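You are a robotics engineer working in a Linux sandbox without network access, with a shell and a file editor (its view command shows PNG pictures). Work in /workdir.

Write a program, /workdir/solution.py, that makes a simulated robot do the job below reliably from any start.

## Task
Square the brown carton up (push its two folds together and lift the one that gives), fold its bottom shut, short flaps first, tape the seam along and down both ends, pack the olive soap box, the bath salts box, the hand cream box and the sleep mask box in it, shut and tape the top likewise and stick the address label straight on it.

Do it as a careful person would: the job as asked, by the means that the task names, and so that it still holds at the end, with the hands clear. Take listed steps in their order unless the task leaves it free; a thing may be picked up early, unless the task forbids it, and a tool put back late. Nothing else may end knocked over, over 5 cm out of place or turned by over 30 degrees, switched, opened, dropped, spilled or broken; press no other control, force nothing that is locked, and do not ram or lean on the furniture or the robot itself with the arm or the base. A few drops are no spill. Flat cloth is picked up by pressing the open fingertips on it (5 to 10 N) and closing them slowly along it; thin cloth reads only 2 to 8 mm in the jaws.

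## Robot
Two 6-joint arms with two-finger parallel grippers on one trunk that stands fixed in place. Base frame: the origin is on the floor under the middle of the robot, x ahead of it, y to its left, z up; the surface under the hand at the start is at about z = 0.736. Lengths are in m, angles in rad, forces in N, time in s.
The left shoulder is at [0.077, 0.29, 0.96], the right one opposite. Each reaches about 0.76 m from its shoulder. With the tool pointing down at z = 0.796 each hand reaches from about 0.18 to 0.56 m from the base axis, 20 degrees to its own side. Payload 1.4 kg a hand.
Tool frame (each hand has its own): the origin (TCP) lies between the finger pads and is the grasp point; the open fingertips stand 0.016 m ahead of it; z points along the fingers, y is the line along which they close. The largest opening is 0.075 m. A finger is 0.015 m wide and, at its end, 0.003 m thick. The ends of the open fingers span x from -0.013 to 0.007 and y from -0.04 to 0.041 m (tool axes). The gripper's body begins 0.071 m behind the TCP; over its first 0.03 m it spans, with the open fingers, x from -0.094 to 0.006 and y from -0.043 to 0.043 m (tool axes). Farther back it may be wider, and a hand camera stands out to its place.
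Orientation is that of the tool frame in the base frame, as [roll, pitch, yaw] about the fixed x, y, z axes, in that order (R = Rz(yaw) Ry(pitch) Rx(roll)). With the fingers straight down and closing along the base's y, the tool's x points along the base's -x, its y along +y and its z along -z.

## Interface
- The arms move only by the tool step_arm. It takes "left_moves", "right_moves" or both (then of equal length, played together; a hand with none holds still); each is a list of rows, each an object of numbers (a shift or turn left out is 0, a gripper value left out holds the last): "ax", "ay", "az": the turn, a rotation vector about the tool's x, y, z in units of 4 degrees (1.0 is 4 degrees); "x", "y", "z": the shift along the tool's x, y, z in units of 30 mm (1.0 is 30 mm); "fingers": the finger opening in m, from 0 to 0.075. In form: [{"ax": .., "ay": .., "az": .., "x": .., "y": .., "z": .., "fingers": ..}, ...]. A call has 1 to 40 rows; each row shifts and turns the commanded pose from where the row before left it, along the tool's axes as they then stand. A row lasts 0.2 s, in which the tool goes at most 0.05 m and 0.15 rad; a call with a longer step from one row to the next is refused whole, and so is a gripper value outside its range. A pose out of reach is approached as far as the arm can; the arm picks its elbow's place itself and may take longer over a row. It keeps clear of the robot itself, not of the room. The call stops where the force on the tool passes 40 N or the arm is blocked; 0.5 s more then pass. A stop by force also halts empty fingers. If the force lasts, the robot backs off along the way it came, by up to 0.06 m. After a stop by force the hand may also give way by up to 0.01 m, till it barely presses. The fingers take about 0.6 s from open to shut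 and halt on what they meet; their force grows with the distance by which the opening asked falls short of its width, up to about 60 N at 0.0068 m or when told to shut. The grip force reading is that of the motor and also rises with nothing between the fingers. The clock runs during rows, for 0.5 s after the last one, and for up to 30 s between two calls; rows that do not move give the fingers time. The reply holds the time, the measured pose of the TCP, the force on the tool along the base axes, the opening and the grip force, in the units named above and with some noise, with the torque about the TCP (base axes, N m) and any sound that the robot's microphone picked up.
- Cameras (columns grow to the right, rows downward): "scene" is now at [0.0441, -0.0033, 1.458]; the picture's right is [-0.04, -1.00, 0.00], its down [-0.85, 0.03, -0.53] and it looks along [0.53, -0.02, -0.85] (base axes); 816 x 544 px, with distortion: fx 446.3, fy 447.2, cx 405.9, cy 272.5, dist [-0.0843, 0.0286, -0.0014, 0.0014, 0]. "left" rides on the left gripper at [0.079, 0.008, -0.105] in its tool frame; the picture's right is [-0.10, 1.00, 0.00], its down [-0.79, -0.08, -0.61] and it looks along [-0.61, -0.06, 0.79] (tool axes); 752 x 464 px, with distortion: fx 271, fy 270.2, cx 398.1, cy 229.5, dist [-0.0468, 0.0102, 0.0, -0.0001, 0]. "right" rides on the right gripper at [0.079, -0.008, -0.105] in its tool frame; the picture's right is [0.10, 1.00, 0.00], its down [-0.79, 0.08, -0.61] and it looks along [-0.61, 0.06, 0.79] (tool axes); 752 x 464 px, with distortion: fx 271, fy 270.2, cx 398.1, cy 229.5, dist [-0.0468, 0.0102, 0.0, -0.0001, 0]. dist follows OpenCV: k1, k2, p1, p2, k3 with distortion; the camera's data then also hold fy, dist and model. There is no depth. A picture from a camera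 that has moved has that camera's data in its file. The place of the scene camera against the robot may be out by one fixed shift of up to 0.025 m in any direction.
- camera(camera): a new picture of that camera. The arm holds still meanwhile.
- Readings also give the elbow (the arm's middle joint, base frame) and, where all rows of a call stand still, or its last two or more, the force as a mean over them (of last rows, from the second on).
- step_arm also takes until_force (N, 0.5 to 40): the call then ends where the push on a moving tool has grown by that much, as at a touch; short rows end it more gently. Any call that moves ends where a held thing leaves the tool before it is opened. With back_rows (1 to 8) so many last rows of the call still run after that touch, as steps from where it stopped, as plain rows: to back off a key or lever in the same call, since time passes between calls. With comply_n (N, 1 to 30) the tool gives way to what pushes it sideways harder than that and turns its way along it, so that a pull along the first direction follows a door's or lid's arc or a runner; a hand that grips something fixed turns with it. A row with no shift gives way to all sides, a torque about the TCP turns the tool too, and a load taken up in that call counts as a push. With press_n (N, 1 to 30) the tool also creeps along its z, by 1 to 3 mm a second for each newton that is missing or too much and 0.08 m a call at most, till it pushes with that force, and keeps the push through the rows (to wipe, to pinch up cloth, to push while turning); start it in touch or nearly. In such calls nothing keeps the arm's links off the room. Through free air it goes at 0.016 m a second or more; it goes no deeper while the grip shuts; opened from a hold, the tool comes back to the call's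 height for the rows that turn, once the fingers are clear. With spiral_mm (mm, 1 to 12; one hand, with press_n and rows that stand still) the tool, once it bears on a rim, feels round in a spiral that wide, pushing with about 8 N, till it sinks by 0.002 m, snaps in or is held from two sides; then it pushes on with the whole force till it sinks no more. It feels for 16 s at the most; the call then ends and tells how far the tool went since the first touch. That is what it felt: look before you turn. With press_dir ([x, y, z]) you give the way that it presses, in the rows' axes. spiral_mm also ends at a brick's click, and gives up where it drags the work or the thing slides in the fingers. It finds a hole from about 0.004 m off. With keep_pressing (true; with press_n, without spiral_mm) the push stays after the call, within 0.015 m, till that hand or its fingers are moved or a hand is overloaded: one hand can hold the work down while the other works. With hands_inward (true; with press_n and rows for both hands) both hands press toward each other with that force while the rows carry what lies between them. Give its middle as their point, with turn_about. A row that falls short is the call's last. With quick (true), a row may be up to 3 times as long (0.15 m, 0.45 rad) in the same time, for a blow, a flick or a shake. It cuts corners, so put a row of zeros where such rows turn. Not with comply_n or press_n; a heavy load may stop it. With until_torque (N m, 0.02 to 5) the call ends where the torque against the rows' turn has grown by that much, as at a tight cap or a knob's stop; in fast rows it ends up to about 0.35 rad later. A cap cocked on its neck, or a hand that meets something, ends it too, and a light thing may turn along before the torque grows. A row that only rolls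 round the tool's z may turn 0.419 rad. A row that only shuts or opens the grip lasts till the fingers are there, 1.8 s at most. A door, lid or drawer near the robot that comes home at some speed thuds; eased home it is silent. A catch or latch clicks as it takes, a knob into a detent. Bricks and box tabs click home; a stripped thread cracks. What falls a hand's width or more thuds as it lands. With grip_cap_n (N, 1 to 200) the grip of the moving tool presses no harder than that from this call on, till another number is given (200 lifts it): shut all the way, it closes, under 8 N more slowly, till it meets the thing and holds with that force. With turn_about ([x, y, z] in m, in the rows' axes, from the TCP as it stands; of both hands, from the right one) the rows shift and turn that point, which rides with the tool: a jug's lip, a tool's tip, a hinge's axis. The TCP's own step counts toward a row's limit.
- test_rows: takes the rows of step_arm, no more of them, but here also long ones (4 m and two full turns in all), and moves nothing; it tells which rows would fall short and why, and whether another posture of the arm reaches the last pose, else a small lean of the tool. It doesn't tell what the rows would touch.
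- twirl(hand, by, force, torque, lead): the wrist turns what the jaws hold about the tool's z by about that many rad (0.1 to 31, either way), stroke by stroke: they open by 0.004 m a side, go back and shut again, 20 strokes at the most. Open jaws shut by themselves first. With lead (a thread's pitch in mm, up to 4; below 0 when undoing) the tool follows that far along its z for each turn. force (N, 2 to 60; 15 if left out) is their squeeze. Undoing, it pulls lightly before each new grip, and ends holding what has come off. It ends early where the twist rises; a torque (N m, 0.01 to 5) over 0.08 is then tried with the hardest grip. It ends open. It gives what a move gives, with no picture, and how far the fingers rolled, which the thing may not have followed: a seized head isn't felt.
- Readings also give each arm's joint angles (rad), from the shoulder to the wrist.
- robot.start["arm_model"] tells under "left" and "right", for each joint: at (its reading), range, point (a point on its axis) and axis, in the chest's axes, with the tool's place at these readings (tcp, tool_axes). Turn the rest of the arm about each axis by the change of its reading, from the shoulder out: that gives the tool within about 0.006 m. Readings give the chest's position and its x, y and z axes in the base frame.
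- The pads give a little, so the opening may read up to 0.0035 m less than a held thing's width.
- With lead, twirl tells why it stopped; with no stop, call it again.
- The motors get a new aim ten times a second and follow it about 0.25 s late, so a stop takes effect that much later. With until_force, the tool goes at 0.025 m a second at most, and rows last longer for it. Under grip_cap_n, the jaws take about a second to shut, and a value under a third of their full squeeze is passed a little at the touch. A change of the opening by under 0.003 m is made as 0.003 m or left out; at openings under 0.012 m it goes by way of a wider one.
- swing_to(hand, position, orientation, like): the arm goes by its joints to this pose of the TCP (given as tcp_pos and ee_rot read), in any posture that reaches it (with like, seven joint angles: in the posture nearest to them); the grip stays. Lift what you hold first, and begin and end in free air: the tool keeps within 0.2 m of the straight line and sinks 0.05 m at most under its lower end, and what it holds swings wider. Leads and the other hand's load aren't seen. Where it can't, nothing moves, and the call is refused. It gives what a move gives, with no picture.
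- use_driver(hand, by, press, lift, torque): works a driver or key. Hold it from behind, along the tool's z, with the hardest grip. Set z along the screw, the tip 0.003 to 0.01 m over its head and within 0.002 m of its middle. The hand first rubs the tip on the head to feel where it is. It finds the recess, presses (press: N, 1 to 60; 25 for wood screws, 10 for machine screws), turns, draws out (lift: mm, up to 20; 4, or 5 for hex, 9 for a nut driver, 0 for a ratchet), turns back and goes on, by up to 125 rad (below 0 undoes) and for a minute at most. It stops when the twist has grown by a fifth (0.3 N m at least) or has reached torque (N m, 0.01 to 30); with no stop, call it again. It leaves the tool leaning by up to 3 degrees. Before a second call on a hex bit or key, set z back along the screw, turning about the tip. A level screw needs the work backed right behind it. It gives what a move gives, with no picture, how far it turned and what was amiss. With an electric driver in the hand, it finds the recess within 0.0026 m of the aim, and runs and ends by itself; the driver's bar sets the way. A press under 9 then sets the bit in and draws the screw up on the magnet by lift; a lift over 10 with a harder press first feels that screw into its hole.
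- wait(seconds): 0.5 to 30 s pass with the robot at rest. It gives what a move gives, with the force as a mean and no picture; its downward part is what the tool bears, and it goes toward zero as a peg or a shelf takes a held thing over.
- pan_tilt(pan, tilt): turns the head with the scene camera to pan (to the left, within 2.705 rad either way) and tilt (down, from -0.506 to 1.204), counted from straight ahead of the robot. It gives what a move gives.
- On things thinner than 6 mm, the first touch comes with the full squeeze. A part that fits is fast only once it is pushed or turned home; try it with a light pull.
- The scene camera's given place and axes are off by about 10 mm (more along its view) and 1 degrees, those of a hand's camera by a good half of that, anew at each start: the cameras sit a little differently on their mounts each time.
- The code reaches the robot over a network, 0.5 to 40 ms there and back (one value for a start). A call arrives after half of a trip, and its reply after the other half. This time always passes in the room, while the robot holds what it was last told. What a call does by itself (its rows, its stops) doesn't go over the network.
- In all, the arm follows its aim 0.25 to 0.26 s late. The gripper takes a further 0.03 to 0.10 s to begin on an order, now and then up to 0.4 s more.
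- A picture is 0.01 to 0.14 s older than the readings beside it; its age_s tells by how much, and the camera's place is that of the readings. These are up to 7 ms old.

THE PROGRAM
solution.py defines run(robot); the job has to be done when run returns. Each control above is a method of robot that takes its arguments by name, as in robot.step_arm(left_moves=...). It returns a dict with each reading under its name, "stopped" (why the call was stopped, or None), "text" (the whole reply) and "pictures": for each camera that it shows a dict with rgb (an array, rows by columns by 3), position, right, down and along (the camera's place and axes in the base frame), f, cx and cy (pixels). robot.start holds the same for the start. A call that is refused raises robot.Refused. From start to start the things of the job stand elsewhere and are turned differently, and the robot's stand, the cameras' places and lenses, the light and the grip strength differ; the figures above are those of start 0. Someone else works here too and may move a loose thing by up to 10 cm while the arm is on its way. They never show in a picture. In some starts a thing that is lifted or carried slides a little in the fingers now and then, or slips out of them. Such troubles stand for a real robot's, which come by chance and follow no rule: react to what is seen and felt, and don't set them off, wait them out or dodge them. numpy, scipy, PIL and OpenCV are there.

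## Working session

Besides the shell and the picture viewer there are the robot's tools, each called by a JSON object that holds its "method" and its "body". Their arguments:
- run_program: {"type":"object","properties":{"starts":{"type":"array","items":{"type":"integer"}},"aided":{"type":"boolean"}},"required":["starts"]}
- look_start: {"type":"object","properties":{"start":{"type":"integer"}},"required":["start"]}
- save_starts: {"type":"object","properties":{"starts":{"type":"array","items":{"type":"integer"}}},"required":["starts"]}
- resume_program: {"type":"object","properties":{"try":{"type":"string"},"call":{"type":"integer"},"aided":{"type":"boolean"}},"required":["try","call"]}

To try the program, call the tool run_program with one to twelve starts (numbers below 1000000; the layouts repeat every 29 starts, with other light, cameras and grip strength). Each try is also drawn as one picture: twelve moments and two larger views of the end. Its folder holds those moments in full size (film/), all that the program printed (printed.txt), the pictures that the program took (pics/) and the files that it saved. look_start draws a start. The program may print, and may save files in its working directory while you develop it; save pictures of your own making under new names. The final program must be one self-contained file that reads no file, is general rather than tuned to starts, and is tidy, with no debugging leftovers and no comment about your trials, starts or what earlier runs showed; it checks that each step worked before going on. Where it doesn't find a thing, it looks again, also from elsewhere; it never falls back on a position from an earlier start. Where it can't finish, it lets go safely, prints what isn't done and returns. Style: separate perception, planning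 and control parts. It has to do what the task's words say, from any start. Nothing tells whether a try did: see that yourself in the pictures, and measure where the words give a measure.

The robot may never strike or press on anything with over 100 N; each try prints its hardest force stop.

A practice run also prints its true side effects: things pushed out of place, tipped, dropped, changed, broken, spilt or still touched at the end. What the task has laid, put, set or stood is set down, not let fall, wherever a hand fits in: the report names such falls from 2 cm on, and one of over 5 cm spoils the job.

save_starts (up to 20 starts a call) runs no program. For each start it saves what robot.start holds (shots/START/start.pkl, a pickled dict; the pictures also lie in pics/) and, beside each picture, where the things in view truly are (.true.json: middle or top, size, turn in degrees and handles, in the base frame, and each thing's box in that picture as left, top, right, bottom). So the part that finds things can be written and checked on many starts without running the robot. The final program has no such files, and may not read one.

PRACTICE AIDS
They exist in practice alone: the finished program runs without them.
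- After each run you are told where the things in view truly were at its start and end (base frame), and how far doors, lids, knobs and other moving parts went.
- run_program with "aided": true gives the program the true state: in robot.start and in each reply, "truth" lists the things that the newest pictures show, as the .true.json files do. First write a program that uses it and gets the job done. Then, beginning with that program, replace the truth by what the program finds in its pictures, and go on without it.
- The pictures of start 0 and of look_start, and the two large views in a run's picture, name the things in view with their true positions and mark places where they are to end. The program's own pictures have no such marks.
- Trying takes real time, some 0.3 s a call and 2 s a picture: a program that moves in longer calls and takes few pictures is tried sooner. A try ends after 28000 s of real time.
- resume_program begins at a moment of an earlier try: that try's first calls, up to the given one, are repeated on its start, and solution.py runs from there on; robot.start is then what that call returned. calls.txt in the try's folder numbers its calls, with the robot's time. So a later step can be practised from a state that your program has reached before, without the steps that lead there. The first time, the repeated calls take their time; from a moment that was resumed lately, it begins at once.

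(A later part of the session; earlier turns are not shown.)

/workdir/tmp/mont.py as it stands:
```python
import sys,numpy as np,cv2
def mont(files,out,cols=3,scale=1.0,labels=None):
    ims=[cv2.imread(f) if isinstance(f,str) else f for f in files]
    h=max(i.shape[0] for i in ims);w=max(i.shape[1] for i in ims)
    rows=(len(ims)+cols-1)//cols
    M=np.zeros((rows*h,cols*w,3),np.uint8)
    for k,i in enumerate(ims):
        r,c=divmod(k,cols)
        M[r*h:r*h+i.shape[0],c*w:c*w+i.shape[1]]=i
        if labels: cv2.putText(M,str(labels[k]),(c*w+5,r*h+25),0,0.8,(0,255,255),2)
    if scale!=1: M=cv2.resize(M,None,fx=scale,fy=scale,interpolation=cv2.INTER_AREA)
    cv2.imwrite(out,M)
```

```bash
cd /workdir && cat src/10_control.py src/50_plan.py
```

```text
# ======================================================================================
# Control: moving the arms and taking pictures
# ======================================================================================

class View:
    """A picture with its camera."""

    def __init__(self, name, picture, q, give, widths):
        self.name, self.q, self.give, self.widths, self.rgb = name, q, give, widths, picture["rgb"]
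        self.told = (np.array(picture["position"], float),
                     Rotation.from_matrix(np.column_stack([picture[k] for k in ("right", "down", "along")])).as_matrix())
        self.pose, self.hands, self.joints = self.told, {}, {}
        self.focal = vec(picture["f"], picture.get("fy", picture["f"]))
        self.centre = vec(picture["cx"], picture["cy"])
        self.dist = np.array(picture.get("dist", np.zeros(5)), float)

    def _distortion(self, x, y):
        k1, k2, p1, p2, k3 = self.dist
        r = np.minimum(x * x + y * y, 4.0)
        return 1 + r * (k1 + r * (k2 + r * k3)), 2 * p1 * x * y + p2 * (r + 2 * x * x), p1 * (r + 2 * y * y) + 2 * p2 * x * y

    def project(self, points, pose=None):
        P = local(pose or self.pose, points)
        depth = np.maximum(P[..., 2], 1e-3)
        x, y = P[..., 0] / depth, P[..., 1] / depth
        gain, dx, dy = self._distortion(x, y)
        return np.stack([x * gain + dx, y * gain + dy], -1) * self.focal + self.centre

    def rays(self, pixels):
        xd, yd = np.moveaxis((np.asarray(pixels, float) - self.centre) / self.focal, -1, 0)
        x, y = xd, yd
        for _ in range(10):
            gain, dx, dy = self._distortion(x, y)
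            x, y = (xd - dx) / gain, (yd - dy) / gain
        return np.stack([x, y, np.ones_like(x)], -1) @ self.pose[1].T

    def at_height(self, pixels, z):
        rays = self.rays(pixels)
        return self.pose[0] + rays * (z - self.pose[0][2]) / rays[..., 2:]


class Rig:
    """The robot, moved in true poses: makes up for the readings' errors, friction, loads and pushes."""

    ROW_SHIFT, ROW_TURN = 0.044, 0.135

    def __init__(self, robot):
        self.robot, self.reading = robot, robot.start
        self.arm = {hand: TrueArm(hand) for hand in HANDS}
        self.mount = {name: np.zeros(6) for name in HANDS + ("scene",)}
        self.home = {hand: self.read_joints(hand) for hand in HANDS}
        self.sent = {hand: self.read_pose(hand) for hand in HANDS}
        self.aim = {hand: self.pose(hand) for hand in HANDS}
        self.lead = {hand: np.zeros(6) for hand in HANDS}
        self.trim = {hand: np.zeros(6) for hand in HANDS}
        self.load = {hand: (0.0, TIP) for hand in HANDS}
        self.point = {hand: TIP for hand in HANDS}
        self.held = {hand: np.zeros((0, 4)) for hand in HANDS}

    def call(self, name, **arguments):
        reply = getattr(self.robot, name)(**arguments)
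        if "left_tcp_pos" in reply:
            self.reading = reply
        return reply

    def read_pose(self, hand):
        return (np.array(self.reading[hand + "_tcp_pos"]),
                Rotation.from_euler("xyz", self.reading[hand + "_ee_rot"]).as_matrix())

    def read_joints(self, hand):
        coarse = np.array(self.reading[hand + "_joint angles"])[[0, 1, 3, 4, 5, 6]]
        fine = NOMINAL[hand].joints(self.read_pose(hand))
        return fine if np.abs(fine - coarse).max() < 0.02 else coarse

    def torques(self, hand):
        """What loads the motors, from how far they are off their commands."""
        return STIFFNESS * np.clip(self.read_joints(hand) - NOMINAL[hand].joints(self.sent[hand]), -0.4, 0.4)

    def joints(self, hand):
        return self.arm[hand].from_reading(self.read_joints(hand)) + GIVE * self.torques(hand)

    def pose(self, hand):
        return self.arm[hand].forward(self.joints(hand))

    def width(self, hand):
        return self.reading[hand + "_grip_width"]

    def where(self, hand):
        """The place of the hand's working point."""
        return place(self.pose(hand), self.point[hand])

    def lag(self, hand):
        """Where the working point is, less where it was aimed."""
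        return self.where(hand) - place(self.aim[hand], self.point[hand])

    def push(self, hand):
        """The force that the working point exerts, from the motors' loads."""
        arm, q, (weight, centre) = self.arm[hand], self.joints(hand), self.load[hand]
        torques = -self.torques(hand) - STIFFNESS * self.lead[hand] - arm.jacobian(q, centre).T @ (weight * UP)
        trust = 1 / vec(0.4, 0.6, 0.5, 0.07, 0.07, 0.07)
        return np.linalg.lstsq(arm.jacobian(q, self.point[hand]).T * trust[:, None], torques * trust, rcond=None)[0]

    def look(self, name="scene"):
        picture = self.call("camera", camera=name)["pictures"][name]
        view = View(name, picture, {hand: self.read_joints(hand) for hand in HANDS},
                    {hand: GIVE * self.torques(hand) for hand in HANDS}, {hand: self.width(hand) for hand in HANDS})
        self.correct(view)
        return view

    def correct(self, view, hands=HANDS):
        """Give a view the true poses of its camera and of the hands."""
        for hand in hands:
            view.joints[hand] = self.arm[hand].from_reading(view.q[hand]) + view.give[hand]
            view.hands[hand] = self.arm[hand].forward(view.joints[hand])
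        mount = self.mount[view.name]
        view.pose = compose(view.told, (mount[:3], turn(mount[3:])))
        if view.name != "scene":
            view.pose = compose(view.hands[view.name], compose(invert(NOMINAL[view.name].forward(view.q[view.name])), view.pose))

    def turn_head(self, pan, tilt):
        self.call("pan_tilt", pan=float(pan), tilt=float(tilt))

    def wait(self, seconds):
        self.call("wait", seconds=float(seconds))

    def _commands(self, hand, poses):
        """What to command for these true poses, with the lead that overcomes each joint's friction."""
        arm, (weight, centre) = self.arm[hand], self.load[hand]
        before, lead, commands, leads = arm.joints(self.aim[hand]), self.lead[hand], [], []
        for pose in poses:
            q = arm.joints(pose)
            friction = vec(0.005, 0.006, 0.009, 0.009, 0.007, 0.006)
            friction[1] += 0.0011 * abs(arm.gravity_torques(q)[1])
            lead = np.clip(lead + 3.0 * (q - before), -friction, friction)
            torques = arm.jacobian(q, centre).T @ (weight * UP) + arm.jacobian(q, self.point[hand]).T @ push_of(pose)
            wanted = arm.to_reading(q) + lead + self.trim[hand] + torques * (1 / STIFFNESS + GIVE)
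            wanted[2] = max(wanted[2], 0.3)
            commands.append(NOMINAL[hand].forward(np.clip(wanted, JOINT_MIN + 0.003, JOINT_MAX - 0.003)))
            leads.append(lead)
            before = q
        return commands, leads

    def anchor(self, hand):
        """Make the robot's commanded pose known again, where the hand now is."""
        self.aim[hand], self.lead[hand], self.trim[hand] = self.pose(hand), np.zeros(6), np.zeros(6)
        command = self._commands(hand, [self.aim[hand]])[0][0]
        try:
            self.call("swing_to", hand=hand, position=command[0].tolist(), like=self.reading[hand + "_joint angles"],
                      orientation=Rotation.from_matrix(command[1]).as_euler("xyz").tolist())
            self.sent[hand] = command
        except self.robot.Refused:
            self.sent[hand] = self.read_pose(hand)

    def follow(self, paths, fingers=None, hold=0):
        """Play a pose per row for each hand named. False if the robot stopped on the way."""
        count = max(len(path) for path in paths.values()) + hold
        paths = {hand: list(path) + [path[-1]] * (count - len(path)) for hand, path in paths.items()}
        plans = {hand: self._commands(hand, path) for hand, path in paths.items()}
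        steps = []
        for i in range(count):
            ends = {hand: (plan[0][i - 1] if i else self.sent[hand], plan[0][i]) for hand, plan in plans.items()}
            parts = int(max(np.max(np.divide(apart(*pair), (0.049, 0.147))) for pair in ends.values())) + 1
            steps += [(i, {hand: blend(*pair, (k + 1) / parts) for hand, pair in ends.items()}) for k in range(parts)]
        for first in range(0, len(steps), 40):
            moves = {hand + "_moves": [] for hand in paths}
            for i, step in steps[first:first + 40]:
                for hand, command in step.items():
                    shift, R = compose(invert(self.sent[hand]), command)
                    row = dict(zip(("x", "y", "z", "ax", "ay", "az"), np.r_[shift / 0.03, deg(turn_of(R)) / 4].tolist()))
                    if fingers and hand in fingers:
                        row["fingers"] = float(np.clip(fingers[hand], 0.0, OPEN))
                    moves[hand + "_moves"].append(row)
                    self.sent[hand], self.aim[hand], self.lead[hand] = command, paths[hand][i], plans[hand][1][i]
            reply = self.call("step_arm", **moves)
            if reply["stopped"] or "out of reach" in reply["text"]:
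                for hand in paths:
                    self.sent[hand] = self.read_pose(hand)
                    self.anchor(hand)
                return False
        return True

    def move(self, step=0.03, fingers=None, hold=0, **ways):
        """Move each hand named in straight lines through its poses, the hands in step with each other."""
        ways = {hand: way if isinstance(way, list) else [way] for hand, way in ways.items()}
        legs = max(len(way) for way in ways.values())
        ways = {hand: [self.aim[hand]] + way + [way[-1]] * (legs - len(way)) for hand, way in ways.items()}
        limit = (min(step, self.ROW_SHIFT), min(5 * step, self.ROW_TURN))
        paths = {hand: [] for hand in ways}
        for i in range(legs):
            rows = 1 + int(max(max(*np.divide(apart(way[i], way[i + 1]), limit), norm(push_of(way[i]) - push_of(way[i + 1])) / 3)
                               for way in ways.values()))
            for hand, way in ways.items():
                paths[hand] += [blend(way[i], way[i + 1], (k + 1) / rows) for k in range(rows)]
        return self.follow(paths, fingers, hold)

    def sweep(self, step=0.04, fingers=None, **ways):
        """Move each hand named evenly in its joints through these joint angles: for long ways through free air."""
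        limit = (min(step, self.ROW_SHIFT), min(5 * step, self.ROW_TURN))
        paths = {}
        for hand, way in ways.items():
            arm, path = self.arm[hand], [self.aim[hand]]
            for a, b in zip([arm.joints(self.aim[hand])] + way, way):
                dense = [arm.forward(a + (b - a) * t) for t in np.linspace(0, 1, 2 + int(np.abs(b - a).max() / 0.015))]
                for pose, following in zip(dense[1:], dense[2:]):
                    if np.max(np.divide(apart(path[-1], following), limit)) > 1:
                        path.append(pose)
                path += [dense[-1]] * 2
            paths[hand] = path[1:-1]
        return self.follow(paths, fingers)

    def grip(self, rows=4, **openings):
        return self.follow({hand: [self.aim[hand]] * rows for hand in openings}, openings)

    def settle(self, *hands, rounds=2, within=0.0015):
        """In free air: trim the commands until the hands are where they are aimed."""
        for _ in range(rounds):
            off = [hand for hand in hands if norm(self.lag(hand)) > within or apart(self.pose(hand), self.aim[hand])[1] > 0.012]
            if not off:
                return
            for hand in off:
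                error = self.arm[hand].joints(self.aim[hand]) - self.joints(hand)
                self.trim[hand] = np.clip(self.trim[hand] + error, -0.25, 0.25)
            self.follow({hand: [self.aim[hand]] for hand in off})


# ======================================================================================
# Planning: what is in the way, and ways round it
# ======================================================================================

TRUNK = [((vec(*middle), np.eye(3)), vec(*half)) for middle, half in (
    ((-0.1, 0.0, 0.6), (0.245, 0.53, 0.295)), ((-0.03, 0.0, 1.2), (0.09, 0.07, 0.3)), ((0.0, 0.0, 1.45), (0.13, 0.12, 0.12)))]


def box_gaps(boxes, centres):
    """The distance of each point from each box, below 0 inside; boxes by points."""
    middles, axes, halves = boxes
    beyond = np.abs((centres[None] - middles[:, None]) @ axes) - halves[:, None]
    return norm(np.maximum(beyond, 0), axis=2) + np.minimum(beyond.max(2), 0)


def stacked(boxes):
    return tuple(np.array(part) for part in zip(*[(pose[0], pose[1], half) for pose, half in boxes]))


class Space:
    """The room that the arms have: between the table, the robot itself and the things, given as boxes."""

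    def __init__(self, rig, table, boxes, touch=(), **widths):
        """The fingertips and what they hold may meet the boxes in `touch`, and then the table too."""
        self.arm, self.table, self.held = rig.arm, table, dict(rig.held)
        self.widths = {hand: widths.get(hand, rig.width(hand)) for hand in HANDS}
        self.boxes, self.touch = stacked(TRUNK + list(boxes) + list(touch)), len(touch)
        self.resting = {hand: self.balls(hand, rig.joints(hand)) for hand in HANDS}

    def balls(self, hand, q):
        centres, radii = self.arm[hand].balls(q, self.widths[hand])
        held = self.held[hand]
        return np.vstack([place(self.arm[hand].forward(q), held[:, :3]), centres]) if len(held) else centres, np.r_[held[:, 3], radii]

    def gap(self, hand, balls, others=None):
        """The least distance of an arm's balls to anything, the other arm's balls included."""
        (centres, radii), held, shoulder = balls, len(self.held[hand]), self.arm[hand].shoulder
        gaps = np.vstack([box_gaps(self.boxes, centres), centres[:, 2] - self.table]) - radii
        if self.touch:
            gaps[-1 - self.touch:, np.r_[:held + 4, held + len(FINGER_BALLS) + np.arange(4)]] = 1.0
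        foot = np.vstack([centres[-5:], shoulder, shoulder - 0.05 * UP])
        least = min(gaps.min(), (cdist(centres[:-14], foot).min(1) - radii[:-14]).min() - 0.058)
        return least if others is None else min(least, (cdist(centres, others[0]) - others[1] - radii[:, None]).min() - 0.02)

    def ease(self, alone=False, **ways):
        """How far the worst of these poses is from a collision or an arm's limits, in m; below 0 it fails.

        The poses of two hands go in pairs. A hand that is not named stays where it is, or with `alone` gives way."""
        joints = {hand: [self.arm[hand].inverse(pose) for pose in (way if isinstance(way, list) else [way])] for hand, way in ways.items()}
        least = 0.1 * min(self.arm[hand].margin(*solution) for hand in ways for solution in joints[hand])
        for solutions in zip(*joints.values()) if least > -0.03 else ():
            balls = {hand: self.balls(hand, q) for hand, (q, _) in zip(ways, solutions)}
            for hand in ways:
                others = balls.get(OTHER[hand], None if alone or len(ways) > 1 else self.resting[OTHER[hand]])
                gap = self.gap(hand, balls.pop(hand), others)
                least = min(least, gap if gap > 0 else 0.03 * np.tanh(gap / 0.03))
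        return least

    def route(self, hand, start, goal, margin=0.02):
        """Joint angles to pass on the way from start to goal, found by growing two random trees; None if there is none."""
        def gap(q):
            return self.gap(hand, self.balls(hand, q), self.resting[OTHER[hand]])

        ends = [(q, min(margin, gap(q)) - 0.002) for q in (start, goal)]

        def reach(a, b):
            """How far it is free from a toward b, as a fraction."""
            count = 1 + int(np.abs((b - a) * (1, 1, 1, 0.6, 0.5, 0.4)).max() / 0.035)
            for k in range(1, count + 1):
                q = a + (b - a) * k / count
                if gap(q) < min(margin, *(least + 0.03 * norm(q - end) for end, least in ends)):
                    return (k - 1) / count
            return 1.0

        if reach(start, goal) == 1:
            return [goal]
        rng, trees = np.random.default_rng(0), [[[start]], [[goal]]]
        low, high = JOINT_MIN + self.arm[hand].offset + 0.03, JOINT_MAX + self.arm[hand].offset - 0.03
        low[2] = 0.45
        for attempt in range(600):
            target = np.clip(rng.normal(start + (goal - start) * rng.random(), 0.25 + attempt / 300), low, high)
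            for tree in trees[::1 - 2 * (attempt % 2)]:
                branch = min(tree, key=lambda branch: norm(branch[-1] - target))
                part = reach(branch[-1], target)
                if part == 0:
                    break
                target = branch[-1] + (target - branch[-1]) * part
                tree.append(branch + [target])
            if part == 1:
                stops = trees[0][-1] + trees[1][-1][-2::-1]
                stops = [a + (b - a) * t for a, b in zip(stops, stops[1:]) for t in (0, 1 / 3, 2 / 3)] + [goal]
                way = [0]
                while way[-1] < len(stops) - 1:
                    way.append(next((k for k in range(len(stops) - 1, way[-1] + 1, -1)
                                     if reach(stops[way[-1]], stops[k]) == 1), way[-1] + 1))
                return [stops[k] for k in way[1:]]
        return None


def search(ease, start, spread, enough=0.012, rounds=40, tries=3):
    """Numbers near `start` for which ease(numbers) is as large as can be, up to `enough`; and that ease.

    An evolution strategy that learns its spread, begun anew and wider if it ends short."""
    start, spread = np.array(start, float), np.array(spread, float)
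    count, rng = len(start), np.random.default_rng(0)
    weights = unit(np.log(count + 4.5) - np.log(np.arange(1, count + 5))) ** 2

    def rated(z):
        value = ease(start + z * spread)
        return min(value, enough) - 0.001 * z @ z / count, value, z

    best = rated(np.zeros(count))
    for attempt in range(tries):
        middle, covariance = rng.normal(0, attempt / 2, count), np.eye(count) * (1 + attempt)
        for done in range(rounds):
            if best[1] >= enough and (done > 5 or not best[2].any()):
                break
            brood = sorted(map(rated, rng.multivariate_normal(middle, covariance, 2 * len(weights))), key=lambda r: -r[0])
            best = max(best, brood[0], key=lambda r: r[0])
            steps = np.array([z for _, _, z in brood[:len(weights)]]) - middle
            middle, covariance = middle + weights @ steps, 0.8 * covariance + 0.2 * (steps.T * weights) @ steps
        if best[1] > enough / 3:
            break
    return start + best[2] * spread, best[1]
```

```bash
cd /workdir && cat dev/dev.py
```

```text
"dev helpers: all of src plus logging, truth, snapshots"
import sys,pickle,os,glob,types
sys.path.insert(0,'/workdir/dev');sys.path.insert(0,'/workdir/tmp')
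_m=types.ModuleType('sol');sys.modules['sol']=_m
for _f in sorted(glob.glob('/workdir/src/*.py')): exec(compile(open(_f).read(),_f,'exec'),_m.__dict__)
from sol import *
import sol
from mont import mont
np.set_printoptions(precision=4,suppress=True,linewidth=190)
class Spy:
    def __init__(s,robot): s.robot=robot;s.start=robot.start;s.Refused=robot.Refused;s.n=0;s.T={};s.now={};s.note(robot.start)
    def note(s,r):
        s.now={t['name']:t for t in r.get('truth') or []};s.T.update(s.now)
    def __getattr__(s,name):
        def f(**kw):
            s.n+=1;r=getattr(s.robot,name)(**kw);s.note(r)
            ex=[l for l in r['text'].split('\n') if not l.startswith(('t:','left_','right_','chest','head','taken')) and 'joints allow' not in l]
            if ex: print('  #%d'%s.n,' | '.join(ex)[:300])
            return r
        return f
_look=Rig.look
def look(s,name='scene'):
    v=_look(s,name);v.truth=dict(s.robot.now);v.n=s.robot.n;v.aim=dict(s.aim)
    d=dict(v.__dict__);pickle.dump(d,open('view_%04d.pkl'%s.robot.n,'wb'));return v
Rig.look=look
def show(rig,*hands,tag=''):
    print('#%d %s'%(rig.robot.n,tag),' | '.join('%s %s lag%s a%s P%s w%.1f'%(h[0],np.round(rig.where(h),3),np.round(rig.lag(h)*1000).astype(int),np.round(deg(turn_of(rig.pose(h)[1]@rig.aim[h][1].T))).astype(int),np.round(rig.push(h)).astype(int),rig.width(h)*1000) for h in hands or HANDS))
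def state(rig,cam='scene',extra=()):
    T=rig.look(cam).truth if cam else rig.robot.now
    c=T.get('brown carton',{})
    print('   #%d CARTON'%rig.robot.n,c.get('centre'),c.get('yaw'),c.get('tilt'),' '.join('%s=%g'%(''.join(w[0] for w in k.split()[2:]),v['now']) for k,v in sorted(T.items()) if 'now' in v and abs(v['now'])>.5),*[(k,T[k]['centre'],T[k]['yaw'],T[k]['tilt']) for k in extra if k in T])
    return T
def snap(rig,name,obj=None):
    r=rig.robot;rig.robot=None;rd=rig.reading;rig.reading={k:v for k,v in rd.items() if k!='pictures'}
    pickle.dump((rig,obj,r.n,r.T),open('snap_%s.pkl'%name,'wb'));rig.robot=r;print('SNAP',name,'call',r.n)
def rundir(run): return glob.glob('/workdir/runs/%s*'%run)[0]
def restore(robot,run,name):
    rig,obj,n,T=pickle.load(open(rundir(run)+'/snap_%s.pkl'%name,'rb'));rig.robot=robot;robot.n=n;rig.__dict__.setdefault('held',{h:np.zeros((0,4)) for h in HANDS});rig.__dict__.setdefault('load',{h:(0.,TIP) for h in HANDS});rig.__dict__.setdefault('point',{h:TIP for h in HANDS});robot.T={**T,**robot.T};return rig,obj
def loadview(f):
    v=View.__new__(View);v.__dict__.update(pickle.load(open(f,'rb')));return v
def views(run): return [loadview(f) for f in sorted(glob.glob(rundir(run)+'/view_*.pkl'))]
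def view(run,n): return loadview(rundir(run)+'/view_%04d.pkl'%n)
def bgr(v,g=.75): return (255*(v.rgb[:,:,::-1]/255.)**g).astype(np.uint8).copy()
def out(im): cv2.imwrite('/workdir/tmp/m0.png',im)
def true_flat(T):
    c=T['brown carton inside'];R=rot_z(rad(c['yaw']));p=np.array(c['top'])+R@[.08,.0443,0];p[2]=c['top'][2]-.084;return p,R
def calib_poses(hand,C,n=8):
    rng=np.random.default_rng(1);Q=[];s=SIDE[hand]
    cp0=vec(.079,.008*s,-.105);z=vec(-.61,-.06*s,.79);dn=vec(-.79,0,-.61)
    while len(Q)<120:
        p=vec(rng.uniform(.27,.55),rng.uniform(-.6,.3),rng.uniform(.93,1.06));R=tool(rng.uniform(-130,130),rng.uniform(-10,60),rng.uniform(-70,70))
        cp=p+R@cp0;v=R.T@(C-cp)
        if cp[2]<.92 or cp[0]<.22 or v@z<.1 or abs(v[1]/(v@z))>.4 or not -.5<(v@dn)/(v@z)<-.2 or not .27<norm(v)<.5 or TrueArm(hand).slack((p,R))<.12: continue
        Q.append(NOMINAL[hand].joints((p,R)))
    Q=np.array(Q);pick=[0]
    while len(pick)<n: pick.append(int(np.min([norm(Q-Q[k],axis=1) for k in pick],0).argmax()))
    return [Q[k] for k in pick]
PARK={'left':(vec(.22,.47,1.0),tool(25,10)),'right':(vec(.2,-.6,1.0),tool(-35,10))}
def do_calib(rig,carton):
    sw(rig,**PARK);rig.turn_head(-.15,1.0);V=[rig.look()];tips=[]
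    for h in HANDS:
        Q=calib_poses(h,carton[0]);q0=rig.joints(h);W=[]
        while Q:
            q0=Q.pop(int(np.argmin([np.abs(q-q0).sum() for q in Q])));sw(rig,**{h:NOMINAL[h].forward(q0)});W.append(rig.look(h))
        sw(rig,**{h:PARK[h]});V+=W;t=find_fingertips(W);print('tips',t)
        if t is not None: tips.append((W[0],t))
    for reaches in [(50,50,35,20,10,5,3,3),(10,5,3,3)]:
        S=[(v,sight_flat_carton(v,carton,reaches)) for v in V];S=[s for s in S if s[1]]
        carton,rms=calibrate(rig,carton,S,tips);print(len(S),'of',len(V),'rms',rms,carton[0],deg(heading(carton[1][:,0])))
        for v in V: rig.correct(v)
    for h in HANDS: rig.aim[h]=rig.pose(h);print(h,np.round(deg(rig.arm[h].offset),1),np.round((rig.arm[h].shoulder-NOMINAL[h].shoulder)*1000),np.round(rig.mount[h]*1000))
    return carton
def tpose(t):
    return vec(*t['centre']),rot_z(rad(t['yaw']))
def chk(rig,**kw):
    for h,P in kw.items():
        for p in (P if isinstance(P,list) else [P]):
            s=rig.arm[h].slack(p)
            if s<0: print('!! slack',h,round(s,2),np.round(p[0],3),np.round(deg(rig.arm[h].joints(p))))
def go(rig,step=.03,fingers=None,hold=0,**kw):
    chk(rig,**kw);return rig.move(step=step,fingers=fingers,hold=hold,**kw)
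def sw(rig,**kw):
    chk(rig,**kw);return rig.sweep(**{h:[rig.arm[h].joints(p) for p in (P if isinstance(P,list) else [P])] for h,P in kw.items()})
def look_pose(rig,hand,target,eye,free=.3):
    "tool pose that puts the hand camera at eye and target in the free upper half of the picture; best slack over rolls"
    s=SIDE[hand];cp=vec(.079,.008*s,-.105);z=unit(vec(-.61,-.06*s,.79)-free*vec(-.79,0,-.61));d=unit(np.subtract(target,eye))
    ax=cross(z,d);R0=turn(unit(ax)*np.arctan2(norm(ax),z@d))
    P=[(np.array(eye)-turn(d*a)@R0@cp,turn(d*a)@R0) for a in rad(np.arange(0,360,10))]
    return max(P,key=lambda p:min(rig.arm[hand].slack(p),.3)-.1*p[1][2,0])
ROLLER=vec(.141,-.05,0)
def gun_at(roller,travel,elev):
    a=rad(elev);U=-(np.cos(a)*travel+np.sin(a)*UP);V=-np.sin(a)*travel+np.cos(a)*UP;R=np.column_stack([U,V,cross(U,V)])
    return np.asarray(roller)-R@ROLLER,R
def gunerr(rig,TG):
    g=rig.robot.now.get('red tape gun')
    if g:
        G=compose(rig.pose('right'),invert(TG));c=local(G,g['centre']);h=local(G,g['handles'][0]);d=c-h
        print('   gun centre err mm',np.round(c*1000,1),'turn W,V',np.round(deg([np.arctan2(d[1],d[0])-np.arctan2(.018,.0934),np.arctan2(d[2],d[0])]),1))
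_call=Rig.call
def call(s,name,**kw):
    r=_call(s,name,**kw)
    if name in('step_arm','wait','swing_to'):
        with open('log.pkl','ab') as f: pickle.dump(dict(n=s.robot.n,sent=dict(s.sent),q={h:s.read_joints(h) for h in HANDS},F={h:np.r_[s.reading[h+'_ft_force'],s.reading[h+'_moment']] for h in HANDS},stopped=r['stopped'] or 'out of reach' in r['text']),f)
    return r
Rig.call=call
def logs(run):
    L=[]
    with open(rundir(run)+'/log.pkl','rb') as f:
        while True:
            try: L.append(pickle.load(f))
            except EOFError: return L

def regun(rig,TG):
    "gun-in-hand from truth (roll about U assumed 0)"
    g=rig.robot.now.get('red tape gun')
    if not g: return TG
    G=compose(rig.pose('right'),invert(TG));c=local(G,g['centre']);h=local(G,g['handles'][0]);d=c-h
    E=(c,rot_y(-np.arctan2(d[2],d[0])));TG=compose(invert(E),TG)
    rig.load['right']=(4.3,local(TG,(.026,0,-.01)));rig.point['right']=local(TG,ROLLER);return TG

WN=['front','right','back','left']
def true_carton(T,guess=None,quiet=True):
    "Carton (UPPER = named bottom) from the truth entries"
    ang=[rad(T['brown carton %s wall'%n]['now']) if n!='back' else np.pi-rad(T['brown carton back wall']['now']) for n in WN[1:] if 'brown carton %s wall'%n in T]
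    c=Carton((np.zeros(3),np.eye(3)),ang[0] if ang else (guess.angle if guess else SQUARE),None if guess is None else guess.flaps);A=[];B=[]
    names=['brown carton']+['brown carton %s wall'%n for n in WN[1:]]+['brown carton %s %s flap'%(n,e) for e in('bottom','top') for n in WN]
    for i,n in enumerate(names[4:]):
        if n in T: c.flaps[i//4,i%4]=rad(T[n]['now'])
    def fit():
        A=[];B=[]
        for i,(n,p) in enumerate(zip(names,c.panels())):
            if n in T:
                A.append(p[0][0]);B.append(T[n]['centre'])
                if i>=4: A.append(c.flap(i%4,i//4-1)[0]);B.append(T[n]['pivot'])
        A=np.array(A);B=np.array(B)
        if len(A)<3: return None,None
        R=Rotation.align_vectors(B-B.mean(0),A-A.mean(0))[0].as_matrix();P=(B.mean(0)-R@A.mean(0),R)
        return P,place(P,A)-B
    P,e=fit()
    if P is None: return guess
    if not ang:
        def f(x): c.angle=x[0];return fit()[1].ravel()
        f(least_squares(f,[c.angle]).x);P,e=fit()
    if not quiet: print('truth fit',np.round(e*1000,1).tolist())
    c.pose=P;return c
def cstate(rig,cam='scene',guess=None,tag=''):
    T=rig.look(cam).truth if cam else rig.robot.now
    c=true_carton(T,guess)
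    if c is None: print('   no carton');return
    fl=[' '.join('%d'%round(T['brown carton %s %s flap'%(n,e)]['now']) if 'brown carton %s %s flap'%(n,e) in T else '?' for n in WN) for e in('bottom','top')]
    print('   #%d %s C%s yaw%.0f z%s th%.1f bot[%s] top[%s]'%(rig.robot.n,tag,np.round(c.pose[0],3),deg(heading(c.pose[1][:,0])),np.round(c.pose[1][:,2],2),deg(c.angle),*fl))
    return c
def rowof(a,b):
    s,R=compose(invert(a),b);return dict(zip(("x","y","z","ax","ay","az"),np.r_[s/0.03,deg(turn_of(R))/4].tolist()))

def true_boxes(T,skip=()):
    return [(tpose(t),vec(*t['size'])/2) for n,t in T.items() if 'size' in t and 'centre' in t and not n.startswith('brown carton') and n not in skip]+[LEAFLET]
def travel(rig,hand,goal,boxes,table=.741,**kw):
    S=Space(rig,table,boxes);e=S.ease(**{hand:goal})
    if e<0: print('!! ease',hand,round(e,3),round(rig.arm[hand].slack(goal),2))
    way=S.route(hand,rig.arm[hand].joints(rig.aim[hand]),rig.arm[hand].joints(goal))
    if way is None: raise Unfinished('no route')
    return rig.sweep(**{hand:way},**kw)
def flap_grip(c,wall,end=UPPER,along=0.,depth=.025,tilt=0.,flip=0,angle=None):
    return compose(c.flap(wall,end,angle),(vec(along,0,FLAP-depth),rot_y(tilt)@rot_z(np.pi*flip)@DOWN))
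def back(p,d): return shifted(p,-p[1][:,2]*d)

_follow=Rig.follow
def follow(s,*a,**k):
    if not _follow(s,*a,**k):
        if STRICT[0]: show(s);cstate(s);raise Unfinished('stopped')
        return False
    return True
STRICT=[1];Rig.follow=follow
LEAFLET=((vec(.75,-.3,.87),np.eye(3)),vec(.1,.2,.14))
def fake_rig():
    r=types.SimpleNamespace(start=pickle.load(open('/workdir/shots/14/start.pkl','rb')));return Rig(r)
def on_flap(c,wall,a,r,R,along=0.,off=.004,end=UPPER):
    return holding(place(c.flap(wall,end,a),(along,-BOARD/2-off,r)),R,vec(0,0,.012))
def press(rig,h,c,wall,A,R,r=.06,along=0.,N=3.,end=UPPER):
    out=[]
    for a in np.atleast_1d(A):
        f=c.flap(wall,end,rad(a));out.append(pushing(holding(place(f,(along,-BOARD/2,r)),R,rig.point[h]),N*f[1][:,1]))
    return out
def arc(a,b): return np.linspace(a,b,2+int(abs(b-a)/15))
def leaning(c,h,lean,fwd=0.,y='long',flip=1):
    "hand from its own end of the carton, leaning outward; closing along the long or short axis"
    W=c.wall(END_WALL[h])[1];z=W[:,1]*np.tan(rad(lean))-UP+c.pose[1][:,1]*np.tan(rad(fwd))
    return pointing(z,-c.pose[1][:,0] if y=='long' else -W[:,0]*flip)
def track(rig,h,poses,step=.008,gain=.7,quiet=False,**other):
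    go(rig,step=step,**{h:poses},**other);P=rig.aim[h];n=unit(P[2]) if norm(push_of(P)) else np.zeros(3)
    want=shifted(P,n*(rig.lag(h)@n));rig.trim[h]=np.clip(rig.trim[h]+gain*(rig.arm[h].joints(want)-rig.joints(h)),-.25,.25)
    if not quiet: show(rig,h)
class Taper:
    def __init__(s,c,TG): s.c,s.TG,s.tr=c,TG,-c.pose[1][:,0]
    def at(s,p,e,F): return pushing(compose(gun_at(place(s.c.pose,p),s.tr,e),s.TG),s.c.pose[1]@F)
    def W(s,depth,e,N,gap=0,side=1): return s.at((side*(.1265+gap),0,.0525-depth),e,-side*N*X)
    def K(s,a,e,N,side=1):
        n=vec(side*np.cos(rad(a)),0,np.sin(rad(a)));return s.at(vec(side*.107,0,.0455)+.0195*n,e,-N*n)
    def T(s,x,e,N): return s.at((x,0,.065),e,-N*UP)
GUN_BALLS=np.array([(u,-.018,0,.018) for u in (-.14,-.115,-.09,-.04)]+[(.04+.028*np.cos(a),.01+.028*np.sin(a),0,.031) for a in np.arange(6)*np.pi/3]+[(.141,-.05,w,.015) for w in (-.014,.014)]+[(.11,-.033,w,.016) for w in (-.014,.014)])
def hold_gun(rig,TG): rig.held['right']=np.c_[local(TG,GUN_BALLS[:,:3]),GUN_BALLS[:,3]]
```

```bash
cd /workdir && cat dev/mk.sh dev/v.py dev/dry.py; for r in 039 041 042 043; do echo "=== $r"; sed -n '1,200p' runs/${r}_start14/solution.py; done; cat tmp/w2.py
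```

```text
#!/bin/bash
{ echo "import sys; sys.path.insert(0,'/workdir/dev')"; echo "from dev import *"; cat; cat <<'X'
def run(robot):
    try: exp(Spy(robot))
    except Unfinished as e: print("UNFINISHED",e)
    finally: robot.pan_tilt(pan=2.6,tilt=-0.5)
X
} > /workdir/solution.py
from dev import *
import argparse
ap=argparse.ArgumentParser();ap.add_argument('run',nargs='?');ap.add_argument('-s',default=':');ap.add_argument('-c',type=int,default=4);ap.add_argument('-z',type=float,default=1);ap.add_argument('--hz',type=float);ap.add_argument('--crop',default='250,60,750,440');ap.add_argument('--hcrop');ap.add_argument('-n');ap.add_argument('-k');ap.add_argument('--noflip',action='store_true')
a=ap.parse_args()
run=a.run or sorted(os.listdir('/workdir/runs'))[-1]
fs=sorted(glob.glob(rundir(run)+'/view_*.pkl'))
if a.k: fs=[f for f in fs if any((lambda r:int(r[0])<=int(f[-8:-4])<=int(r[-1]))(k.split('-')) for k in a.k.split(','))]
V=[loadview(f) for f in fs]
if a.n: V=[v for v in V if v.name in a.n.split(',')]
V=eval('V[%s]'%a.s);ims=[]
for v in V:
    im=bgr(v);cr=a.crop if v.name=='scene' else a.hcrop;z=a.z if v.name=='scene' else (a.hz or a.z*(1 if a.hcrop else .665))
    if cr: x0,y0,x1,y1=map(int,cr.split(','));im=im[y0:y1,x0:x1]
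    if v.name!='scene' and not a.noflip: im=im[::-1,::-1]
    ims.append(cv2.resize(im,None,fx=z,fy=z,interpolation=cv2.INTER_CUBIC if z>1 else cv2.INTER_AREA))
mont(ims,'/workdir/tmp/m0.png',min(a.c,len(ims)),1,[v.n for v in V])
"dry run of solution.py with an ideal robot: prints slack warnings only"
import sys;sys.path.insert(0,'/workdir/dev')
import dev
from dev import *
def follow(s,paths,fingers=None,hold=0):
    for h,p in paths.items():
        sl=min(s.arm[h].slack(x) for x in p)
        if sl<0: print('  path slack',h,round(sl,2))
        s.aim[h]=p[-1]
        if fingers and h in fingers: s.reading[h+'_grip_width']=fingers[h]
    return True
Rig.follow=follow;Rig.pose=lambda s,h:s.aim[h];Rig.settle=lambda s,*a,**k:None;Rig.look=lambda s,n='scene':types.SimpleNamespace(truth=s.robot.T);Rig.turn_head=lambda *a:None;Rig.wait=lambda *a:None
Rig.joints=lambda s,h:s.arm[h].joints(s.aim[h]);dev.cstate=lambda rig,cam=0,guess=None,tag='':guess
Rig.anchor=lambda *a:None;dev.gunerr=lambda *a:None;dev.regun=lambda r,t:t;dev.show=lambda *a,**k:None;dev.state=lambda rig,*a,**k:rig.robot.T;dev.snap=lambda *a,**k:None
ns={};exec(open('/workdir/solution.py').read(),ns);ns['exp'](types.SimpleNamespace(T={},now={},n=0))
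=== 039
import sys; sys.path.insert(0,'/workdir/dev')
from dev import *
def exp(robot):
    rig,(F,c)=restore(robot,'037','held');table=F[0][2];O=true_boxes(robot.T)
    def st(cam=None): show(rig);return cstate(rig,cam,guess=c)
    def off(h,v): go(rig,step=.02,**{h:shifted(rig.aim[h][:2],vec(*v))})
    def G(h,a,N=0):
        t=rad(25 if h=='left' else 45)
        return pushing(compose(c.flap(NEAR if h=='left' else FAR,UPPER,rad(a)),(vec(-.1,0,.07),pointing((np.cos(t),0,-np.sin(t)),Y*SIDE[h]))),-N*UP)
    rig.grip(left=.04)
    travel(rig,'left',back(G('left',0),.05),O+c.panels());rig.settle('left');go(rig,step=.015,left=G('left',0));rig.grip(left=0)
    go(rig,step=.02,left=[G('left',a,2) for a in arc(10,45)]);st()
    off('right',(0.005,-.03,.13));c=st();rig.grip(right=.04)
    P=(G('right',0)[0],G('right',18)[1]);travel(rig,'right',shifted(P,-.045*G('right',0)[1][:,2]),O+c.panels());rig.settle('right');go(rig,step=.015,right=P);rig.grip(right=0)
    go(rig,step=.02,right=[G('right',a,2) for a in arc(10,45)]);st('scene')
    c0=c;c=Carton((vec(.43,-.19,c.pose[0][2]),rot_z(rad(-85))),c.angle)
    go(rig,step=.01,**{h:[shifted(rig.aim[h][:2],.01*UP),shifted(G(h,45),.01*UP),G(h,45,2)] for h in HANDS});st()
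    go(rig,step=.02,hold=10,**{h:[G(h,a,3) for a in arc(55,80)] for h in HANDS});st('scene')
    go(rig,step=.02,**{h:[G(h,a,0) for a in arc(65,42)] for h in HANDS});rig.grip(left=.035,right=.035)
    go(rig,step=.02,**{h:back(rig.aim[h],.06) for h in HANDS});c=st('scene');snap(rig,'longs',(F,c))
    O=true_boxes(robot.T,['red tape gun'])+c.panels();g=robot.T['red tape gun'];GG=tpose(g);rig.grip(right=.06)
    P=(place(GG,(-.075,-.018,-.003)),tool(g['yaw'],0))
    travel(rig,'right',shifted(P,UP*.08),O);rig.settle('right');go(rig,right=P,step=.015);rig.grip(right=.028)
    P2=swung(P,place(GG,(.04,.01,0)),UP*rad(24));go(rig,right=[blend(P,P2,.5),P2],step=.01);rig.grip(right=.06)
    go(rig,right=shifted(P2,UP*.08));g=state(rig,'right',['red tape gun'])['red tape gun'];GG=tpose(g)
    P=(place(GG,(-.06,-.018,-.003)),tool(g['yaw']+180,0))
    travel(rig,'right',shifted(P,UP*.08),O);rig.settle('right');go(rig,right=P,step=.015);rig.settle('right');rig.grip(right=0.0)
    TG=compose(invert(GG),P);rig.load['right']=(4.3,local(TG,(.026,0,-.01)));rig.point['right']=local(TG,ROLLER)
    go(rig,right=shifted(P,UP*.2),step=.025)
    sw(rig,right=compose(gun_at(place(c.pose,(.19,0,0.01)),-c.pose[1][:,0],110),TG));rig.settle('right');rig.look();gunerr(rig,TG);TG=regun(rig,TG)
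    RL=leaning(c,'left',45,0,'short');rig.grip(left=.075)
    H=lambda z,N=0:pushing(holding(place(c.pose,(-.075,0,.0525+z)),RL),-N*UP)
    travel(rig,'left',H(.08),O);rig.settle('left');go(rig,step=.01,left=H(.04,5));st()
    go(rig,step=.01,left=H(0,12),fingers=dict(left=.035));c=st('scene');snap(rig,'ready',(F,c,TG))
def run(robot):
    try: exp(Spy(robot))
    except Unfinished as e: print("UNFINISHED",e)
    finally: robot.pan_tilt(pan=2.6,tilt=-0.5)
=== 041
import sys; sys.path.insert(0,'/workdir/dev')
from dev import *
def exp(robot):
    rig,(F,c,TG)=restore(robot,'039','ready');table=F[0][2];t=Taper(c,TG);h='right'
    def st(cam=None): return cstate(rig,cam,guess=c)
    L=rig.aim['left']
    go(rig,right=t.W(.055,108,0,.012),step=.015);rig.settle('right')
    track(rig,h,t.W(.055,108,5),left=pushing(L,-12*UP-3*t.tr));track(rig,h,t.W(.03,108,5));track(rig,h,t.W(.012,108,4));track(rig,h,t.K(20,106,2),left=L)
    track(rig,h,[t.K(a,100,1.5) for a in (45,70,90)]);track(rig,h,t.T(.085,95,5));st('scene');track(rig,h,t.T(.06,90,10))
    go(rig,left=shifted(L[:2],t.tr*.06+UP*.04));st();sw(rig,left=look_pose(rig,'left',place(c.pose,(-.11,0,.03)),place(c.pose,(-.33,-.03,.08))));rig.look('left')
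    for x in (.02,-.03,-.08): track(rig,h,t.T(x,75+x*200,8))
    st('scene');snap(rig,'top',(F,c,TG))
    track(rig,h,t.T(-.105,50,3));track(rig,h,[t.K(a,45,1.5,-1) for a in (70,45,20)]);st()
    for d in (.015,.035,.055): track(rig,h,t.W(d,35,2,0,-1));st()
    rig.look();rig.look('left');snap(rig,'down',(F,c,TG))
    for e in (45,55,65,75): track(rig,h,t.W(.055,e,1,0,-1));st()
    rig.look('left')
def run(robot):
    try: exp(Spy(robot))
    except Unfinished as e: print("UNFINISHED",e)
    finally: robot.pan_tilt(pan=2.6,tilt=-0.5)
=== 042
import sys; sys.path.insert(0,'/workdir/dev')
from dev import *
def exp(robot):
    rig,(F,c,TG)=restore(robot,'041','top');table=F[0][2];t=Taper(c,TG);h='right'
    def st(cam=None): return cstate(rig,cam,guess=c)
    sw(rig,left=look_pose(rig,'left',place(c.pose,(-.11,0,.03)),place(c.pose,(-.44,.06,.03))));rig.grip(left=.075);t.c=st()
    track(rig,h,t.T(-.105,50,3));track(rig,h,[t.K(a,48,1.5,-1) for a in (70,45,20)]);st()
    for d in (.015,.035,.055): track(rig,h,t.W(d,45,2,0,-1));st()
    rig.look();rig.look('left');snap(rig,'down',(F,c,TG))
    for e in (55,65,75): track(rig,h,t.W(.055,e,1,0,-1));st()
    rig.look('left')
def run(robot):
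    try: exp(Spy(robot))
    except Unfinished as e: print("UNFINISHED",e)
    finally: robot.pan_tilt(pan=2.6,tilt=-0.5)
=== 043
import sys; sys.path.insert(0,'/workdir/dev')
from dev import *
def exp(robot):
    rig,(F,c,TG)=restore(robot,'042','down');table=F[0][2];t=Taper(c,TG);h='right'
    def st(cam=None): return cstate(rig,cam,guess=c)
    t.c=c=st('scene')
    sw(rig,left=look_pose(rig,'left',place(c.pose,(-.12,0,.04)),place(c.pose,(-.33,.15,.05))));rig.look('left')
    for g in (.02,.05,.09):
        go(rig,right=t.W(.055-g*.5,45+g*400,0,g,-1),step=.008);show(rig,h);st('left')
    go(rig,right=t.W(-.06,90,0,.09,-1),step=.008);show(rig,h);st('left');rig.look()
def run(robot):
    try: exp(Spy(robot))
    except Unfinished as e: print("UNFINISHED",e)
    finally: robot.pan_tilt(pan=2.6,tilt=-0.5)
import sys;sys.path.insert(0,'/workdir/dev')
from dev import *
rig=fake_rig();TG=(vec(-.06,-.018,-.003),np.diag([1.,-1,-1]));hold_gun(rig,TG);rig.held['right']=rig.held['right'][:-4]
for z in (.872,.7935)[int(sys.argv[1])::2]:
  for cx,cy,yaw in [(.47,-.2,-50),(.47,-.2,-35),(.5,-.15,-50),(.5,-.15,-35),(.5,-.15,-20),(.53,-.2,-40),(.5,-.1,-40),(.45,-.1,-40)]:
    c=Carton((vec(cx,cy,z),rot_z(rad(yaw))));t=Taper(c,TG);S=Space(rig,.741,[],[(c.pose,vec(.114,.084,.0525))],left=0,right=.022)
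    s='%s w1 %.3f'%((z,cx,cy,yaw),S.ease(True,right=[t.W(.055,108,0,.015),t.K(90,100,0)]))
    for e in (45,55):
        def L(x): return holding(place(c.pose,(np.clip(x[0],-.08,.08),np.clip(x[1],-.06,.06),.0525)),tool(x[2],np.clip(x[3],0,55),x[4]))
        Rs=[t.K(90,e+25,0,-1),t.W(.055,e,0,0,-1),t.W(.055,e+30,0,0.05,-1)]
        x,v=search(lambda x:S.ease(left=[L(x)]*3,right=Rs),(0,.05,-70,40,0),(.04,.02,30,20,60),enough=.025,rounds=20,tries=2)
        s+=' | e%d r%.3f %s %.3f'%(e,S.ease(True,right=Rs),np.round(x*(100,100,1,1,1)).astype(int),v)
    print(s)
```

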